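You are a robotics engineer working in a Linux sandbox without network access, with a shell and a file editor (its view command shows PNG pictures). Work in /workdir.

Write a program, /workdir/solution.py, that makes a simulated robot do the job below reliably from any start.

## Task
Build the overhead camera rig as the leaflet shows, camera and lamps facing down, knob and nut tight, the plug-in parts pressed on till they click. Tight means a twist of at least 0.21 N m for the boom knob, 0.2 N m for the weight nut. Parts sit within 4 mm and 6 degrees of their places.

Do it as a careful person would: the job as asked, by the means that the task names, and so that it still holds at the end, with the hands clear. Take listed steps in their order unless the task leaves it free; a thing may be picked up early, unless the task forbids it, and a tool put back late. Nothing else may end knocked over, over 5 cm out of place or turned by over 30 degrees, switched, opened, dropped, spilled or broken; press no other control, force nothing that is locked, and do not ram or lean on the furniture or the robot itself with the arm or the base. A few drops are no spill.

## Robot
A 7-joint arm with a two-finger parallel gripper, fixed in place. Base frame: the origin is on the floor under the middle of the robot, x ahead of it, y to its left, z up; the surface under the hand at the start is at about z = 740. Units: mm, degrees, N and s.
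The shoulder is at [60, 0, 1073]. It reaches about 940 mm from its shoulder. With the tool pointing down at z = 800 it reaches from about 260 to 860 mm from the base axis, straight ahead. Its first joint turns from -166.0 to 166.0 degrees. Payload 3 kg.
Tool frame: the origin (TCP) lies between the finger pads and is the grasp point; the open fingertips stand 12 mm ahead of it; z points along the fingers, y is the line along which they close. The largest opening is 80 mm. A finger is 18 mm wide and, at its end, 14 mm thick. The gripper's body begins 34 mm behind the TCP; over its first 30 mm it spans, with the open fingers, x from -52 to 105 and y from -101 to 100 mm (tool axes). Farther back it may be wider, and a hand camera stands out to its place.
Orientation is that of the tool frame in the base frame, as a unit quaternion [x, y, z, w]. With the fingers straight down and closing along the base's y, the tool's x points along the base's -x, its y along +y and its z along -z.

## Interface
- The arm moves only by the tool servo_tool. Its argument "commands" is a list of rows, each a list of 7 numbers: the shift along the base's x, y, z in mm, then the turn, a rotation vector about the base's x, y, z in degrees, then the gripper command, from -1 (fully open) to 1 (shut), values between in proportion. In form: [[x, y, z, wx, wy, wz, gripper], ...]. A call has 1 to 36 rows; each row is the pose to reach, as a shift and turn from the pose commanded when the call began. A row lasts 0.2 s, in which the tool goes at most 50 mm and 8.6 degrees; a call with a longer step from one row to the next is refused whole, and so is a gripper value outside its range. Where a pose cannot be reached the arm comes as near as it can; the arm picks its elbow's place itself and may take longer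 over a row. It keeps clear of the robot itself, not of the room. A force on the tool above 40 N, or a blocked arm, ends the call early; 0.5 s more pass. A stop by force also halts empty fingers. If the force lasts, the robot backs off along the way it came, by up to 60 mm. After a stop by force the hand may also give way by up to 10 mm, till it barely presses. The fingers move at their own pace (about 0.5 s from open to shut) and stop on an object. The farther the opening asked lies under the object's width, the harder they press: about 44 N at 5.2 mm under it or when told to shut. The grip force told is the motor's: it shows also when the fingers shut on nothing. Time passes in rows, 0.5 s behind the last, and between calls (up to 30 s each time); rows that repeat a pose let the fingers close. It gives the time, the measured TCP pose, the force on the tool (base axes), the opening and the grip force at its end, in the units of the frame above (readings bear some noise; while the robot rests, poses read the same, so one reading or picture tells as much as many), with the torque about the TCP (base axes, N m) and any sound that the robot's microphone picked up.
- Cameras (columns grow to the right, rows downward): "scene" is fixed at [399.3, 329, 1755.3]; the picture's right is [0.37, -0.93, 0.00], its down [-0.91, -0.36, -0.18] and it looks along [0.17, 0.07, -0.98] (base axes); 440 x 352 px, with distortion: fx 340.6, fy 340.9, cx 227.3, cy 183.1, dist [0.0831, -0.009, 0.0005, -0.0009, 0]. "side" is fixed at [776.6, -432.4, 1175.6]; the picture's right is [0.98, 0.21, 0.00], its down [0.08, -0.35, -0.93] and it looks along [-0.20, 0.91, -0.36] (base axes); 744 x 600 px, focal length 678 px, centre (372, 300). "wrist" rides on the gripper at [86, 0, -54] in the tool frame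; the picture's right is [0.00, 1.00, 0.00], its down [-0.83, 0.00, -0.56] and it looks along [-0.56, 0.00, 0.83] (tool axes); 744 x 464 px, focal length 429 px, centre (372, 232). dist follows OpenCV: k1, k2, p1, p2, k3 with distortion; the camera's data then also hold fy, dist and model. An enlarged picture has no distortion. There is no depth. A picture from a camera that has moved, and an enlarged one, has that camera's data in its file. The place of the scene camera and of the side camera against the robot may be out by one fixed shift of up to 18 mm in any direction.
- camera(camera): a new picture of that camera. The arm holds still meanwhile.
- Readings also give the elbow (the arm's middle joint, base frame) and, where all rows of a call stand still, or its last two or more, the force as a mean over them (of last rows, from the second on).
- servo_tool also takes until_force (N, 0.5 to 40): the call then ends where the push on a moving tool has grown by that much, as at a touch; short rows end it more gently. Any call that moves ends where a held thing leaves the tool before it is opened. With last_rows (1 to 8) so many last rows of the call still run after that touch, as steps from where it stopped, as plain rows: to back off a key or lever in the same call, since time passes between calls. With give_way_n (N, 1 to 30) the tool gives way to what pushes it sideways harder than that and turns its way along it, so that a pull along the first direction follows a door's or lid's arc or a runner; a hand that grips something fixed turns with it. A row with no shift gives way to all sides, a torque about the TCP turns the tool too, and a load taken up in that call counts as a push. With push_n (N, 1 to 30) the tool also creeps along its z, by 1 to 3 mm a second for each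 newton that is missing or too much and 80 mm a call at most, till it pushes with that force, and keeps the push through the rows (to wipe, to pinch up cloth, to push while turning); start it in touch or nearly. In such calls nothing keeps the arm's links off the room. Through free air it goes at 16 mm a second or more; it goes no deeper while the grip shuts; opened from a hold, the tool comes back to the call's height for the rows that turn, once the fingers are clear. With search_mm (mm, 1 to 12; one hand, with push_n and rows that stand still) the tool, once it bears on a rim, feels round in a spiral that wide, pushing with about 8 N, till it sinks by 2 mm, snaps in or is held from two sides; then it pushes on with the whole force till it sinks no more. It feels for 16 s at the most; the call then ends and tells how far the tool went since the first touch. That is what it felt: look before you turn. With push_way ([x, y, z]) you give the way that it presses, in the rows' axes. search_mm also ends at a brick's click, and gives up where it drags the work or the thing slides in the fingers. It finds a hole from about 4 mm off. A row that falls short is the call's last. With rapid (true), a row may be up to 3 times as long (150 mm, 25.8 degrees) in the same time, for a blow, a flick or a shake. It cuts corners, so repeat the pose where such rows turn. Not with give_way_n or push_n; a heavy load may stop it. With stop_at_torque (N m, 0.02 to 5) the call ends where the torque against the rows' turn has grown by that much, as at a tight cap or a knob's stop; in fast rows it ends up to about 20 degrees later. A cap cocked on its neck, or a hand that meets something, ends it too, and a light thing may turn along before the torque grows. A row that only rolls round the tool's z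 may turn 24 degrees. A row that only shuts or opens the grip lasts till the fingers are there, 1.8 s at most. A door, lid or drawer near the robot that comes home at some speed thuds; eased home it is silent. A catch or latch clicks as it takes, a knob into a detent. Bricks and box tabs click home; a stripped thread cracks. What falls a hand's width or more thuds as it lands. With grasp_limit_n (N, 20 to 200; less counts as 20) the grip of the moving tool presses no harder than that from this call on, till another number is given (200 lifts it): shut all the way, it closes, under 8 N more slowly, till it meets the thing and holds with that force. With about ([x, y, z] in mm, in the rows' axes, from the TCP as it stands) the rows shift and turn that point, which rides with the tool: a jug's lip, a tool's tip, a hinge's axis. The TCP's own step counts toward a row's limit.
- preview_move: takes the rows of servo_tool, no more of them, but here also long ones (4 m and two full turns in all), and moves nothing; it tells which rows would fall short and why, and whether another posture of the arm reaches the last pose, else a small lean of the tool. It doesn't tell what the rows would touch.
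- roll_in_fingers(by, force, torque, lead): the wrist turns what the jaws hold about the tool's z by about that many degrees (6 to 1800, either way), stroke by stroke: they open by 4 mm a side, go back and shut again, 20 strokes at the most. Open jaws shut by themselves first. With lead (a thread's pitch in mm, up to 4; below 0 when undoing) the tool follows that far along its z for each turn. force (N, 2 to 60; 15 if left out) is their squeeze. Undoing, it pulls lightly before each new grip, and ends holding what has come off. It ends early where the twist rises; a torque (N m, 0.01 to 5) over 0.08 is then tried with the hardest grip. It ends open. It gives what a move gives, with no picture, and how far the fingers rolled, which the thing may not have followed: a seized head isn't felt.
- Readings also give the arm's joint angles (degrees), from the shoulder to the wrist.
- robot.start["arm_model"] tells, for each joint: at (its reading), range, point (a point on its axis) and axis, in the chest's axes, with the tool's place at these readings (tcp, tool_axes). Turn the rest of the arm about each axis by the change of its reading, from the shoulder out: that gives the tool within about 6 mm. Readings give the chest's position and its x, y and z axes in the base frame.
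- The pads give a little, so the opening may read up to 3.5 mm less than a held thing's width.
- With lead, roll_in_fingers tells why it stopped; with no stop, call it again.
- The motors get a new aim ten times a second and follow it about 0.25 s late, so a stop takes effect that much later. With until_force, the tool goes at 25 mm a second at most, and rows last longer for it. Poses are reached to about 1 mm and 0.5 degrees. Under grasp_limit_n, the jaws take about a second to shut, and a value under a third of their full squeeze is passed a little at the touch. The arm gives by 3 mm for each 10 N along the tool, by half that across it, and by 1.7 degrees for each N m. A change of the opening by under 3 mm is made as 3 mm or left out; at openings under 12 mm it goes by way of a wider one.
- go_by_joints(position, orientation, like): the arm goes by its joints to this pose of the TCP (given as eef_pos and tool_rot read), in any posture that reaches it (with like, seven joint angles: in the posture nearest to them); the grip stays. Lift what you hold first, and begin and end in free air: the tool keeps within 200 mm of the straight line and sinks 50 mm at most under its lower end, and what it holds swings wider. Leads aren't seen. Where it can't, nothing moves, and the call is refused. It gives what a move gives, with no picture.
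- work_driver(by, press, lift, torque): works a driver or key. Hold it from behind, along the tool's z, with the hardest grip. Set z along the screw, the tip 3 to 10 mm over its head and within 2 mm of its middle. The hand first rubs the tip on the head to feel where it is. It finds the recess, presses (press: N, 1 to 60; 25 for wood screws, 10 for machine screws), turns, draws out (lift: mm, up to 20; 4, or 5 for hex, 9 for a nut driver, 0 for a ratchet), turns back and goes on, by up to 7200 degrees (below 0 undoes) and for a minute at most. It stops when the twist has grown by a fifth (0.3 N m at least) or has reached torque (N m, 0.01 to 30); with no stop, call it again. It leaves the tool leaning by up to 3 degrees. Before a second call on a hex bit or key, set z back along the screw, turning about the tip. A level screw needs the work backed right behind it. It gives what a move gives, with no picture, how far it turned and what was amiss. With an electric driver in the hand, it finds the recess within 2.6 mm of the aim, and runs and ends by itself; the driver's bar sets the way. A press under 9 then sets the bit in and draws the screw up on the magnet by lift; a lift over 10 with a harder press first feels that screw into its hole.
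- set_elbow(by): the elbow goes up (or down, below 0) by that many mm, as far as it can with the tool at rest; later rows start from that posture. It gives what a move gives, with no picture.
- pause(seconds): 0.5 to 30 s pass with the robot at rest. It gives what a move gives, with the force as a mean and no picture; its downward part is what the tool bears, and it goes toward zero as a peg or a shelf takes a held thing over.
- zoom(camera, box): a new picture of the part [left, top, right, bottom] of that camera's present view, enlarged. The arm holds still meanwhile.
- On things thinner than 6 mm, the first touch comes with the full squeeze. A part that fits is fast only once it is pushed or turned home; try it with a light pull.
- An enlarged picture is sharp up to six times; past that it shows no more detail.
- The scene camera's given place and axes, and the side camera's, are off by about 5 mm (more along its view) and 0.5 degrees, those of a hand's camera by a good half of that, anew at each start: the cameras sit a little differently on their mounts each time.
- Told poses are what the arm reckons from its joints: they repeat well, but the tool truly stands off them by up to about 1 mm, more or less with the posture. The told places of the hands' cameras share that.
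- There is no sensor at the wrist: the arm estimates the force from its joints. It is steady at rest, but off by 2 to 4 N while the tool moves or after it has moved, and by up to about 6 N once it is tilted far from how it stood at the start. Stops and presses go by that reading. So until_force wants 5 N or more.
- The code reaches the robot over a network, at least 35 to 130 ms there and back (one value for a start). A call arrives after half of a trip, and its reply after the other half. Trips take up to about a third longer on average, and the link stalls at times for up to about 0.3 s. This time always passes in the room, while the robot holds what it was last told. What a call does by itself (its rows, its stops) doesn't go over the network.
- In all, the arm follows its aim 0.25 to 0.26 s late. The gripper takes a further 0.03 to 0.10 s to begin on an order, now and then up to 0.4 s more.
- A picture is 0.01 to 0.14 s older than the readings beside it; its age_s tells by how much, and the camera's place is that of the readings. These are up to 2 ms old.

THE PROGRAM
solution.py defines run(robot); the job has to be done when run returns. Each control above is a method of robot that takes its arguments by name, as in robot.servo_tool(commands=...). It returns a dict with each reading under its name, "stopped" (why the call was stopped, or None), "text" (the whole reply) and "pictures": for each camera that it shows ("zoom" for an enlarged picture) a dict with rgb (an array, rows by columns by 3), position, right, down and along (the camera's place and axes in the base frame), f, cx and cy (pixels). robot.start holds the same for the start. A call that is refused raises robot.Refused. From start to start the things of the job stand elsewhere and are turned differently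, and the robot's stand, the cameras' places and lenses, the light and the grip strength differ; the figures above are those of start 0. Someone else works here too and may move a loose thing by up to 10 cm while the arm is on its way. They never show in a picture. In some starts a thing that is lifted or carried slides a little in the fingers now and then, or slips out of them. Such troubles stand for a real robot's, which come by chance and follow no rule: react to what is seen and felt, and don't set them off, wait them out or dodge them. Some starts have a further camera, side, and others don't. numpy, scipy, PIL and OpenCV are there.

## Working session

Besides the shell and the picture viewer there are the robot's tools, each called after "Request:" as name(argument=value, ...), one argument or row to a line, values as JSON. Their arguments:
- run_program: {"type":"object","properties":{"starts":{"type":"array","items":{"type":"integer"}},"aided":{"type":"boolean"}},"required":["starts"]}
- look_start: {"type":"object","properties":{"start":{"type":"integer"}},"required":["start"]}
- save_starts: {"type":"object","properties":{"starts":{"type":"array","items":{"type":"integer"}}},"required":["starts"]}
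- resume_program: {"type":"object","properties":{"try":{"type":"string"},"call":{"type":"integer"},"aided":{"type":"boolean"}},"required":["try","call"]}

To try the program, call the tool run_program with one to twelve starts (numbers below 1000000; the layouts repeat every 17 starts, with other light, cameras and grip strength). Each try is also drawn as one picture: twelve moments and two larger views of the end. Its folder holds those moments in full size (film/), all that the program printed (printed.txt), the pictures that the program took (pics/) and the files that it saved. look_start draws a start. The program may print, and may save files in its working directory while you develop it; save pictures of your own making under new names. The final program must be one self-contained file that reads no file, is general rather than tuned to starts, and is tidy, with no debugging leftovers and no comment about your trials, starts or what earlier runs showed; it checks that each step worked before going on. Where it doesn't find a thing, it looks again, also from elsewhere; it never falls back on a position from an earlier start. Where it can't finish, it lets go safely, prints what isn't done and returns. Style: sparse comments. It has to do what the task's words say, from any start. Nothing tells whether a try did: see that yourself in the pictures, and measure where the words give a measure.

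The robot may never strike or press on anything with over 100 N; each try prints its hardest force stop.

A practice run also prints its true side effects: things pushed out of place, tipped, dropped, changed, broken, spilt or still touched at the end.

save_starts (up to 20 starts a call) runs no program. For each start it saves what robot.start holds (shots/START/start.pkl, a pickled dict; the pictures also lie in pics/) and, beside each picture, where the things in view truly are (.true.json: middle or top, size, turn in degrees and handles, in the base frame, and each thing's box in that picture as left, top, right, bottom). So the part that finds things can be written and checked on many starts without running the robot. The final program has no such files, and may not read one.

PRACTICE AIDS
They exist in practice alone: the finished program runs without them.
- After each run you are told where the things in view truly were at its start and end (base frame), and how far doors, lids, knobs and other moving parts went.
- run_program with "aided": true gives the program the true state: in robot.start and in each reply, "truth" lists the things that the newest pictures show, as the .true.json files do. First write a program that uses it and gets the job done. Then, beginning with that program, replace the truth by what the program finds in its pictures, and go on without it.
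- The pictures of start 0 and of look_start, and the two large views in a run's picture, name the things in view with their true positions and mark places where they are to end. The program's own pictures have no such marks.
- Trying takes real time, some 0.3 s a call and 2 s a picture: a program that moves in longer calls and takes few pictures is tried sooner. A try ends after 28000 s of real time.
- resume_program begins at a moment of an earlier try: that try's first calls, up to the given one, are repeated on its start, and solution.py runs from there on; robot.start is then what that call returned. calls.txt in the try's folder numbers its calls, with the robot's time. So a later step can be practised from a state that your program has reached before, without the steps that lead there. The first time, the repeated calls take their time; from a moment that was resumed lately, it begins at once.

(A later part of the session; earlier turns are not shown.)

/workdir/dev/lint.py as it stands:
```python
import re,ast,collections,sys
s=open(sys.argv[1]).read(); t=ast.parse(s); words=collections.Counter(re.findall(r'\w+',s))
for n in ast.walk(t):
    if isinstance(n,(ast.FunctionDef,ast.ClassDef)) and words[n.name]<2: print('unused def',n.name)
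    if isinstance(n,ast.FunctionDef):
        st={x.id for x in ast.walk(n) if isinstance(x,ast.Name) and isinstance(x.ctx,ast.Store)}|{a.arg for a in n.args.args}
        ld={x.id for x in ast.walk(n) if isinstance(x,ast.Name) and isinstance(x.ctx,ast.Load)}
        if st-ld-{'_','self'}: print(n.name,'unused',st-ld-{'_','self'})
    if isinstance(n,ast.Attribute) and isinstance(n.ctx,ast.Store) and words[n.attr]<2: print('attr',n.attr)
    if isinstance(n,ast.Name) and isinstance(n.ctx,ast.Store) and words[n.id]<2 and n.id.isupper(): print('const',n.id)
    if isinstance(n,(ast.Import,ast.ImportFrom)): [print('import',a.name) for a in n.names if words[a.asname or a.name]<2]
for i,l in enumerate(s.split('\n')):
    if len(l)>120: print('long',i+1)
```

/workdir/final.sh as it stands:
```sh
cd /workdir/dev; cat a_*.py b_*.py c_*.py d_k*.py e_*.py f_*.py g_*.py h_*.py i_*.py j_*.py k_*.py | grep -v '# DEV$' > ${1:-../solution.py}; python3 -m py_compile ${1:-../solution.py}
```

```bash
cd /workdir; for s in 210 205 206 209 211 212; do echo "== $s"; awk '/TEST false/{f=1} f' runs/043_start$s/log.txt | grep -E "TROUBLE|study|aside|fetch|judge camera bat|judge batt|press 3|snap" | cut -c1-170 | head -24; done
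```

```text
== 210
1071|106 aside battery [ 406.  -349.6  752.3] 0 [3.1, 6.9]
1149|116 study battery 0.56 [0. 1. 0.] -0.8 [ 407.9 -342.7  751.5]
1149|116 fetch battery [(np.float64(3.8), 45), (np.float64(4.9), 45)] [ 0.  10.8 22.9]
1239|123 press 31 [ 4.5 -3.8 31.8] [ 2.6  0.5 -2.5] 
1250|126 judge battery 0.78 0.71 [ 0.3  1.  -0.5] 1.5 False
1283|126 press 33 [ 3.2 -0.7 33.9] [ 0.2  0.1 -0.8] 
1294|129 judge battery 0.64 0.94 [-1.   0.1  0. ] 3.9 False
1294|129 aside battery [ 406.  -349.6  752.3] 0 [3.5, 4.7]
1380|139 study battery 0.61 [-0. -1.  0.] -0.6 [ 408.1 -340.1  751.7]
1380|139 fetch battery [(np.float64(3.8), 45), (np.float64(4.9), 45)] [ 0.  10.8 22.9]
1465|146   reply None snap [ 3.1 -1.8 19.9] ['persist', 'advance', 'advance', 'put_on', 'press', 'shift']
1465|146 press 31 [ 0.3 -1.4 19.5] [ 0.9 -0.1 -1.2] snap
1475|149 judge battery 0.76 0.73 [-0.1  1.3  0.6] 0.7 True
1475|149 fetch lamp [(np.float64(0.0), 0), (np.float64(1.2), 0)] [ 0.   0.  28.3]
1536|159 fetch lamp [(np.float64(0.0), 0), (np.float64(1.2), 0)] [ 0.   0.  28.3]
1591|169 fetch microphone [(np.float64(4.4), 30), (np.float64(5.0), 60)] [ 7.5  0.  27.2]
1648|176   reply None snap [ 0.1  0.5 18.5] ['persist', 'advance', 'advance', 'put_on', 'press', 'shift']
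1648|176 press 31 [-2.   0.1 19.2] [ 0.5  0.4 -0.4] snap
1658|179 fetch windshield [(np.float64(2.3), 15), (np.float64(0.6), 15)] [ 0.   0.  16.5]
1711|186   reply None snap [ 5.4 -0.6  5.6] ['advance', 'advance', 'put_on', 'insert', 'press', 'shift']
1711|186 press 8 [ 2.2 -0.1  5.8] [ 0.6 -0.3  0.5] snap
1711|186 press 31 [ 2.2 -0.1  5.8] [ 0.6 -0.3  0.5] snap
1733|192 judge battery 0.57 0.86 [-0.1  0.1  0.1] 2.0 True
== 205
1185|115 aside battery [518.6 339.1 752.4] 0 [3.1, 6.9]
1269|125 study battery 0.66 [-0. -1. -0.] -0.9 [510.8 342.5 751.6]
1269|125 fetch battery [(np.float64(3.6), 45), (np.float64(5.2), 45)] [ 0.  10.8 22.9]
1336|132 press 31 [-1.1  2.4 33. ] [-0.5  0.6 -0.9] 
1346|135 judge battery 0.69 0.83 [-0.9 -0.3  0.5] 0.3 False
1374|135 press 33 [-5.   4.5 34.1] [ 0.9  1.4 -0.8] 
1383|138 judge battery 0.63 0.93 [-0.1 -0.5  0.3] 2.3 False
1383|138 aside battery [469.4 272.3 752.4] 0 [4.3, 4.7]
1466|148 study battery 0.6 [-0.  1.  0.] -0.8 [469.4 257.  751.6]
1466|148 fetch battery [(np.float64(3.7), 45), (np.float64(5.3), 45)] [ 0.  10.8 22.9]
1533|155   reply None snap [-2.6  0.9 20.3] ['persist', 'advance', 'advance', 'put_on', 'press', 'shift']
1533|155 press 31 [-2.6  0.1 22. ] [ 0.3  0.6 -0.6] snap
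1544|158 judge battery 0.76 0.7 [-1.1 -0.2  0. ] 1.2 True
1544|158 fetch lamp [(np.float64(0.0), 0), (np.float64(1.2), 0)] [ 0.   0.  28.3]
1612|168 fetch lamp [(np.float64(1.2), 15), (np.float64(1.4), 15)] [ 1.5  0.  31.2]
1673|178 fetch microphone [(np.float64(5.2), 45), (np.float64(2.9), 45)] [ 7.5  0.  25.2]
1741|185   reply None snap [-5.7  1.9 20.4] ['persist', 'advance', 'advance', 'put_on', 'press', 'shift']
1741|185 press 31 [-4.3 -0.1 22.1] [0.4 0.  0.5] snap
1749|188 fetch windshield [(np.float64(3.3), 30), (np.float64(1.5), 30)] [ 0.   0.  18.1]
1804|195   reply None snap [-2.8  0.8  3.5] ['advance', 'advance', 'put_on', 'insert', 'press', 'shift']
1804|195 press 8 [-2.8 -1.7  4.7] [ 0.3 -0.2  0.3] snap
1804|195 press 31 [-2.8 -1.7  4.7] [ 0.3 -0.2  0.3] snap
1841|204 judge battery 0.6 0.92 [-0.   0.1 -0.2] 3.0 True
== 206
1207|104 aside battery [659.8 116.8 758.4] 0 [3.3, 5.4]
1292|114 study battery 0.63 [-1.  0.  0.] -0.7 [657.9 111.5 757.7]
1292|114 fetch battery [(np.float64(1.9), 30), (np.float64(9.6), 60)] [-4.6  0.  21.3]
1357|121 press 31 [-5.6  2.6 32. ] [-0.4 -0.3 -1.5] 
1366|124 judge battery 0.82 0.63 [-0.6  0.3 -0.3] 0.3 False
1390|124 press 33 [-7.8  2.1 33.4] [ 0.6 -0.5 -0.8] 
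1398|127 judge battery 0.63 0.94 [ 0.  -0.2  1.2] 4.2 False
1398|127 aside battery [ 393.7 -381.2  752.4] 0 [4.3, 2.9]
1474|137 study battery 0.63 [-0. -1.  0.] -0.7 [ 395.9 -372.   751.7]
1474|137 fetch battery [(np.float64(4.0), 30), (np.float64(6.3), 60)] [ 0.  14.3 21.3]
1537|144   reply None snap [-2.6  2.8 19.8] ['persist', 'advance', 'advance', 'put_on', 'press', 'shift']
1537|144 press 31 [-3.8  1.4 20.4] [-0.7 -0.6 -0. ] snap
1545|147 judge battery 0.72 0.95 [ 0.4 -0.7  1.9] 0.6 True
1561|150 judge battery 0.63 0.97 [ 0.5 -0.   0.6] 1.1 True
1561|150 fetch lamp [(np.float64(1.5), 0), (np.float64(1.3), 0)] [ 0.   0.  28.3]
1645|160 fetch lamp [(np.float64(0.0), 0), (np.float64(1.2), 0)] [ 0.   0.  28.3]
1698|170 aside microphone [ 386.7 -493.8  750.2] 0 [3.4, 0.4]
1728|173   reply stopped in row 4: the held thing left the tool; the commanded pose is now the measured one None [ 1.2 -1.3  0.7] ['fetch', 'loosen', 'move', 'take', 'lin
1728|173 TROUBLE the microphone slipped out of the fingers [ 562. -274.  778.] 0.0 32.3
1750|177 aside microphone [ 386.7 -493.8  750.2] 0 [2.1, 0.4]
1795|182 fetch microphone [(np.float64(3.7), 30), (np.float64(5.0), 60)] [ 7.5  0.  27.2]
1848|189   reply None snap [-3.1  2.6 25.4] ['persist', 'advance', 'advance', 'put_on', 'press', 'shift']
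1848|189 press 31 [-5.3  1.6 25. ] [ 0.1 -0.3 -0.3] snap
1856|192 fetch windshield [(np.float64(0.0), 0), (np.float64(0.1), 0)] [ 0.   0.  19.8]
== 209
980|100 aside battery [ 510.3 -383.5  752.6] 0 [3.1, 6.9]
1059|110 study battery 0.59 [0. 1. 0.] -0.8 [ 511.4 -374.4  751.8]
1059|110 fetch battery [(np.float64(3.5), 45), (np.float64(4.3), 45)] [ 0.  10.8 22.9]
1122|117 press 31 [ 0.2 -3.8 32. ] [ 0.1 -1.2 -1.6] 
1132|120 judge battery 0.75 0.71 [-2.2 -0.4  0.1] 1.5 False
1162|120 press 33 [ 0.1 -4.  34.6] [ 0.5 -0.3 -1. ] 
1172|123 judge battery 0.67 0.92 [-0.3  1.1 -0.2] 2.3 False
1172|123 aside battery [ 539.4 -188.3  752.6] 0 [4.6, 4.6]
1246|133 study battery 0.59 [-0.  1.  0.] -0.9 [ 531.3 -193.2  751.8]
1246|133 fetch battery [(np.float64(3.6), 45), (np.float64(4.3), 45)] [ 0.  10.8 22.9]
1319|140 press 31 [-0.  -2.5 31.7] [ 0.3 -1.8 -3.3] 
1329|143 judge battery 0.77 0.85 [2.6 1.1 2.2] 15.5 False
1329|143 fetch battery [(np.float64(2.6), 15), (np.float64(1.1), 0)] [ 0.   0.  19.8]
1380|150   reply None snap [ 1.  -1.  18.4] ['persist', 'advance', 'advance', 'put_on', 'press', 'shift']
1380|150 press 31 [-0.3 -0.1 20.1] [ 1.  -0.7 -0.1] snap
1391|153 judge battery 0.63 0.88 [-0.6  1.7  1.6] 1.8 True
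1400|155 judge battery 0.58 0.94 [-0.3  1.   0.8] 2.8 True
1400|155 fetch lamp [(np.float64(1.0), 15), (np.float64(1.4), 15)] [-1.5  0.  31.2]
1468|165 fetch lamp [(np.float64(0.0), 0), (np.float64(1.2), 0)] [ 0.   0.  28.3]
1529|175 fetch microphone [(np.float64(4.7), 45), (np.float64(3.6), 45)] [ 7.5  0.  25.2]
1577|182   reply None snap [-2.1  2.3 18.3] ['persist', 'advance', 'advance', 'put_on', 'press', 'shift']
1577|182 press 31 [-4.2  1.4 19. ] [ 0.2 -0.2 -0. ] snap
1587|185 fetch windshield [(np.float64(0.2), 0), (np.float64(0.0), 0)] [ 0.   0.  19.8]
1644|192   reply None snap [-1.7  2.9  4.7] ['advance', 'advance', 'put_on', 'insert', 'press', 'shift']
== 211
1250|124 aside battery [664.6 -31.8 752.6] 0 [3.1, 6.9]
1327|134 study battery 0.56 [ 0. -1.  0.] -0.3 [660.1 -25.6 752.3]
1327|134 fetch battery [(np.float64(3.4), 15), (np.float64(9.5), 75)] [ 0.   3.6 24.4]
1388|141 press 31 [-4.2 -4.2 31.1] [-0.  -0.4 -1.1] 
1396|144 judge battery 0.66 0.9 [ 0.3 -0.6  1.4] 4.5 False
1424|144 press 33 [-7.6 -4.1 34.7] [ 0.  -0.3 -1.4] 
1432|147 judge battery 0.61 0.88 [-0.7  0.3  0.4] 3.3 False
1432|147 aside battery [664.6 -31.8 752.6] 0 [3.6, 2.9]
1518|157 study battery 0.6 [-0. -1.  0.] -0.3 [660.2 -23.6 752.3]
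1518|157 fetch battery [(np.float64(3.4), 15), (np.float64(9.5), 75)] [ 0.  -3.6 24.4]
1573|164   reply None snap [-5.6 -2.2 19. ] ['persist', 'advance', 'advance', 'put_on', 'press', 'shift']
1573|164 press 31 [-2.9 -2.2 23.3] [ 0.1 -0.7  0.2] snap
1581|167 judge battery 0.65 0.89 [ 0.1 -0.4  0.6] 2.8 True
1581|167 fetch lamp [(np.float64(0.0), 0), (np.float64(1.2), 0)] [ 4.5  0.  28.3]
1653|177 fetch lamp [(np.float64(0.0), 0), (np.float64(1.2), 0)] [ 0.   0.  28.3]
1706|187 fetch microphone [(np.float64(5.0), 45), (np.float64(2.8), 45)] [ 7.5  0.  25.2]
1770|194   reply None snap [-2.2 -0.7 15. ] ['persist', 'advance', 'advance', 'put_on', 'press', 'shift']
1770|194 press 31 [-2.7 -2.6 16.4] [-0.2  0.1  0.3] snap
1778|197 fetch windshield [(np.float64(3.0), 30), (np.float64(1.5), 30)] [ 0.   0.  18.1]
1827|204   reply stopped in row 20: the force on the tool changed by as much as was asked; the commanded pose now lies on the row's line, snap [1.8 1.6 5. ] ['advance', '
1827|204 press 8 [ 0.6 -0.4  4.9] [ 0.   0.1 -0.1] snap
1827|204 press 31 [ 0.6 -0.4  4.9] [ 0.   0.1 -0.1] snap
1847|210 judge battery 0.52 0.89 [-1.   0.3 -0.4] 1.1 True
== 212
1324|132 aside battery [  12.7 -591.8  752.4] 0 [3.2, 6.9]
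1399|142 study battery 0.56 [-0. -1. -0.] -0.8 [  21.3 -587.6  751.6]
1399|142 fetch battery [(np.float64(3.5), 45), (np.float64(4.5), 45)] [ 0.  10.8 22.9]
1459|149 press 31 [ 1.3 -1.6 31.1] [ 2.4 -0.9 -1.6] 
1470|152 judge battery 0.73 0.73 [1.  0.7 0.7] 1.0 False
1501|152 press 33 [ 2.1 -2.5 33.3] [ 1.  -0.5 -1. ] 
1510|155 judge battery 0.63 0.88 [0.8 0.4 1.5] 2.2 False
1510|155 aside battery [ 390.6 -386.   752.4] 0 [4.5, 2.9]
1592|165 study battery 0.61 [-0.  1.  0.] -0.7 [ 380.2 -388.   751.7]
1592|165 fetch battery [(np.float64(3.8), 45), (np.float64(4.5), 45)] [ 0.  10.8 22.9]
1659|172   reply None snap [-2.3 -1.4 22.8] ['persist', 'advance', 'advance', 'put_on', 'press', 'shift']
1659|172 press 31 [ 0.1  0.3 22.4] [ 0.8 -0.3 -0.3] snap
1669|175 judge battery 0.74 0.72 [0.9 0.7 0.7] 1.0 True
1669|175 fetch lamp [(np.float64(0.0), 0), (np.float64(1.2), 0)] [ 0.   0.  28.3]
1722|185 fetch lamp [(np.float64(0.6), 15), (np.float64(1.4), 15)] [-1.5  0.  31.2]
1799|197 aside microphone [  -0.1 -598.1  750.2] 0 [8.6, 0.4]
1847|202 fetch microphone [(np.float64(5.2), 45), (np.float64(3.2), 45)] [ 7.5  0.  25.2]
1902|209   reply None snap [-0.8 -1.  18.6] ['persist', 'advance', 'advance', 'put_on', 'press', 'shift']
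1902|209 press 31 [ 2.9  0.3 18.9] [ 0.3 -0.3 -0.1] snap
1912|212 fetch windshield [(np.float64(1.5), 0), (np.float64(0.0), 0)] [ 0.   0.  14.9]
1959|219   reply None snap [-1.5 -2.6  4.5] ['advance', 'advance', 'put_on', 'insert', 'press', 'shift']
1959|219 press 8 [ 1.  -2.8  4.1] [ 0.8 -0.9  0.1] snap
1959|219 press 31 [ 1.  -2.8  4.1] [ 0.8 -0.9  0.1] snap
1982|224 judge battery 0.61 0.83 [-0.  -0.1  0.1] 2.0 True
```

```bash
cd /workdir && sed -n 272,335p dev/k_job.py
```

```text
            tool = pose(top - R @ lowest_tip, R)
            q, stops = self.chain.posture(tool)[0], (50 * Z, 0 * Z, push / 2, push, push + 50 * Z)
            if q is not None and all(self.fits(room, shifted(tool, d), q) for d in stops):
                log("drag", part.kind.name, push, tilt, yaw, top)  # DEV
                arm.open(0)
                self.way_out = Z
                self.travel(shifted(tool, 50 * Z), q)
                self.creep(shifted(tool, 8 * Z))
                idle, arm.sounds = arm.force, ""
                self.press(tool, 8, idle)
                arm.line(shifted(arm.tool, push), 3, until_force=20)
                log("dragged", arm.force - idle, arm.tool[:3, 3] - tool[:3, 3], arm.stopped)  # DEV
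                arm.line(shifted(arm.tool, 50 * Z), 10)
                part.lose(top + push)
                return True
        return False

    def clear_round(self, part, plan):
        """Set aside a neighbour of a part so that a plan can be made; False if that doesn't help."""
        loose = [p for p in self.parts[1:] if p is not part and p.T is not None and not (p.built or p.perched)]
        loose = sorted(loose, key=lambda p: cKDTree(apply(p.T, p.kind.shape.corners)).query(part.T[:3, 3])[0])[:4]

        def helps(gone):
            with self.supposing(dict.fromkeys(gone)):
                return gone and plan()

        if not helps(loose):
            return False
        for other in loose[::-1]:
            fewer = [p for p in loose if p is not other]
            loose = fewer if helps(fewer) else loose
        return any(self.move(p, self.plan_aside(p, 4)) or self.shove([p], self.pushes(p)) for p in loose)

    def make_room(self, part, plan):
        """Move a neighbour, the part itself or the rig, to get nearer to a plan; False if nothing helps."""
        alone, rig = [part] * (not part.perched), [p for p in self.parts if p.built or p.perched]
        pushes = self.pushes(part)
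        return (self.clear_round(part, plan) or self.shove(alone, pushes)
                or self.clear_round(part, lambda: self.plan_shove(alone, pushes))
                or self.shove(rig, self.pushes(), plan))

    def loosen(self, part):
        """One move that makes a part easier to take; False if there is none."""
        return (self.move(part, self.plan_aside(part, 4)) or self.make_room(part, lambda: self.plan_aside(part))
                or (not part.perched and self.drag(part)))


class Builder(Handler):
    """Puts the parts on in their order, checking each."""

    def fetch(self, part):
        """One move that brings a part nearer to its seat; gives the stance there once the part is in hand."""
        twins = [p for p in self.parts if p.kind is part.kind and not p.built and p.T is not None]
        for twin in [part] if part.perched else sorted(twins, key=lambda p: gap(p.T, self.base.T)[0]):
            stances = transfer(self.stand(twin, [twin.T]), self.stand(twin, [part.seat], part.lead))
            if stances:
                part.T, twin.T = twin.T, part.T
                log("fetch", part.kind.name, [(round(s.cost, 1), round(lean(-s.tool[:3, 2]))) for s in stances], stances[0].load.hold[:3, 3])  # DEV
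                return stances[1] if self.take(part, stances[0]) else None
        if not self.loosen(part):
            raise NoPlan(f"the hand can't get at the {part.kind.name}")
        return None

    def aim(self, part, stance):
```

```bash
cd /workdir && sh final.sh && python3 dev/lint.py solution.py; grep -nE "DEV|log\(" solution.py | head; awk 'length>120' solution.py | wc -l; wc -l solution.py; cp solution.py final_v3.py; diff final_v2.py final_v3.py; grep -n "#" solution.py | head -40
```

```text
unused def run
outline unused {'eye', 'step'}
225:        self.tone = cv2.GaussianBlur(np.log(self.rgb.astype(np.float32) + 25), (0, 0), 1.0)
242:        r, g, b = np.log(cv2.GaussianBlur(self.rgb.astype(np.float32), (0, 0), 0.8) + 8).transpose(2, 0, 1)
0
2277 solution.py
385c385
<     skirt: the height that the fingers must keep above at its seat.
---
>     skirt: the height that the fingers must keep above at its seat. plain: it looks the same upside down.
388c388
<     def __init__(self, name, shape, symmetry, paint, tilts, grips, skirt=2.0, joint="loose", soft=False):
---
>     def __init__(self, name, shape, symmetry, paint, tilts, grips, skirt=2.0, joint="loose", soft=False, plain=False):
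390c390,391
<         self.grips, self.skirt, self.joint, self.soft = grips, skirt, joint, soft
---
>         self.grips, self.skirt, self.joint, self.soft, self.plain = grips, skirt, joint, soft, plain
>         self.flip = pose(shape.size[2] * Z, turn(X, 180))
439c440
<     0, "steel", [UP, SIDE], [(1, 40, AXIS, (0, 10)), (2, 10, (-14, 14), (-14, 14))], 1.5)
---
>     0, "steel", [UP, SIDE], [(1, 40, AXIS, (0, 10)), (2, 10, (-14, 14), (-14, 14))], 1.5, plain=True)
448c449,450
<     2, "green", [UP, OVER, FLANK, SIDE], [(1, 24, (-17, 17), (1, 17)), (0, 36, (-11, 11), (1, 17))], 7, "snap")
---
>     2, "green", [UP, OVER, FLANK, SIDE], [(1, 24, (-17, 17), (1, 17)), (0, 36, (-11, 11), (1, 17))],
>     7, "snap", plain=True)
850d851
<     flips = [nudged(np.eye(4), np.r_[0, 0, 0, 180 * axis], shape.size[2] / 2 * Z) for axis in (0 * X, X)]
852c853
<     for T in (kind.settled(T @ flip) for T in poses for flip in flips):
---
>     for T in (kind.settled(T @ flip) for T in poses for flip in (np.eye(4), kind.flip)):
1067a1069,1071
>             bottom = (self.kind.shape.corners @ floor[:3]).min() + floor[3]
>             if self.lead or (bottom > 100 and abs(floor[2]) > 0.98):
>                 ok[ok] = Hull(finger_boxes(40), bottom + self.kind.skirt).above(planes[ok]) > -0.05
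1072d1075
<             costs[:, Hull(finger_boxes(40), self.kind.skirt).above(H[:, 2]) < -0.05] = np.inf
1268c1271
<         self.T, self.last, self.clamp, self.fast = None, None, None, kind.joint == "loose"
---
>         self.T, self.last, self.clamp, self.up, self.fast = None, None, None, Z, kind.joint == "loose"
1274a1278,1281
>     def oriented(self, T):
>         """A pose as seen, turned over if the part is plain and its top was last known to point the other way."""
>         return T @ self.kind.flip if self.kind.plain and T[:3, 2] @ (self.up + Z / 2) < -0.2 else T
> 
1538a1546
>         part.T = part.oriented(part.T)
1679c1687
<         self.way_out = Z
---
>         self.way_out, arm.sounds = Z, ""
1748c1756
<         part.T, part.blocked = stance.T, False
---
>         part.T, part.up, part.blocked = stance.T, stance.T[:3, 2], False
2035c2043
<         idle, arm.sounds = arm.force, ""
---
>         idle, arm.sounds, part.up = arm.force, "", Z
2089c2097
<         """Press on a plug-in part with the shut fingers, harder than any of them needs."""
---
>         """Press on a plug-in part, harder than any of them needs; a plain one that never clicks is upside down."""
2092c2100
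<         idle, arm.sounds = arm.force, ""
---
>         idle, heard, arm.sounds = arm.force, arm.sounds, ""
2094c2102,2104
<         part.fast = "snap" in arm.sounds or (arm.force - idle)[2] > 33
---
>         part.fast = part.fast or "snap" in heard + arm.sounds
>         if (arm.force - idle)[2] > 33 and not part.fast:
>             part.fast, part.up = (False, -Z) if part.kind.plain else (True, Z)
2108c2118
<         part.T, part.perched = T, score > (0.35 if paint > 0.3 else 0.7) and off[2] > -4
---
>         part.T, part.perched = part.oriented(T), score > (0.35 if paint > 0.3 else 0.7) and off[2] > -4
1262:# The boom's long end droops on its pole till the knob clamps it.
1342:# The share of a model's edges that the pictures must bear out.
1344:# Turn from the middle, distance and outward lean of the hand for looking over the table.
```

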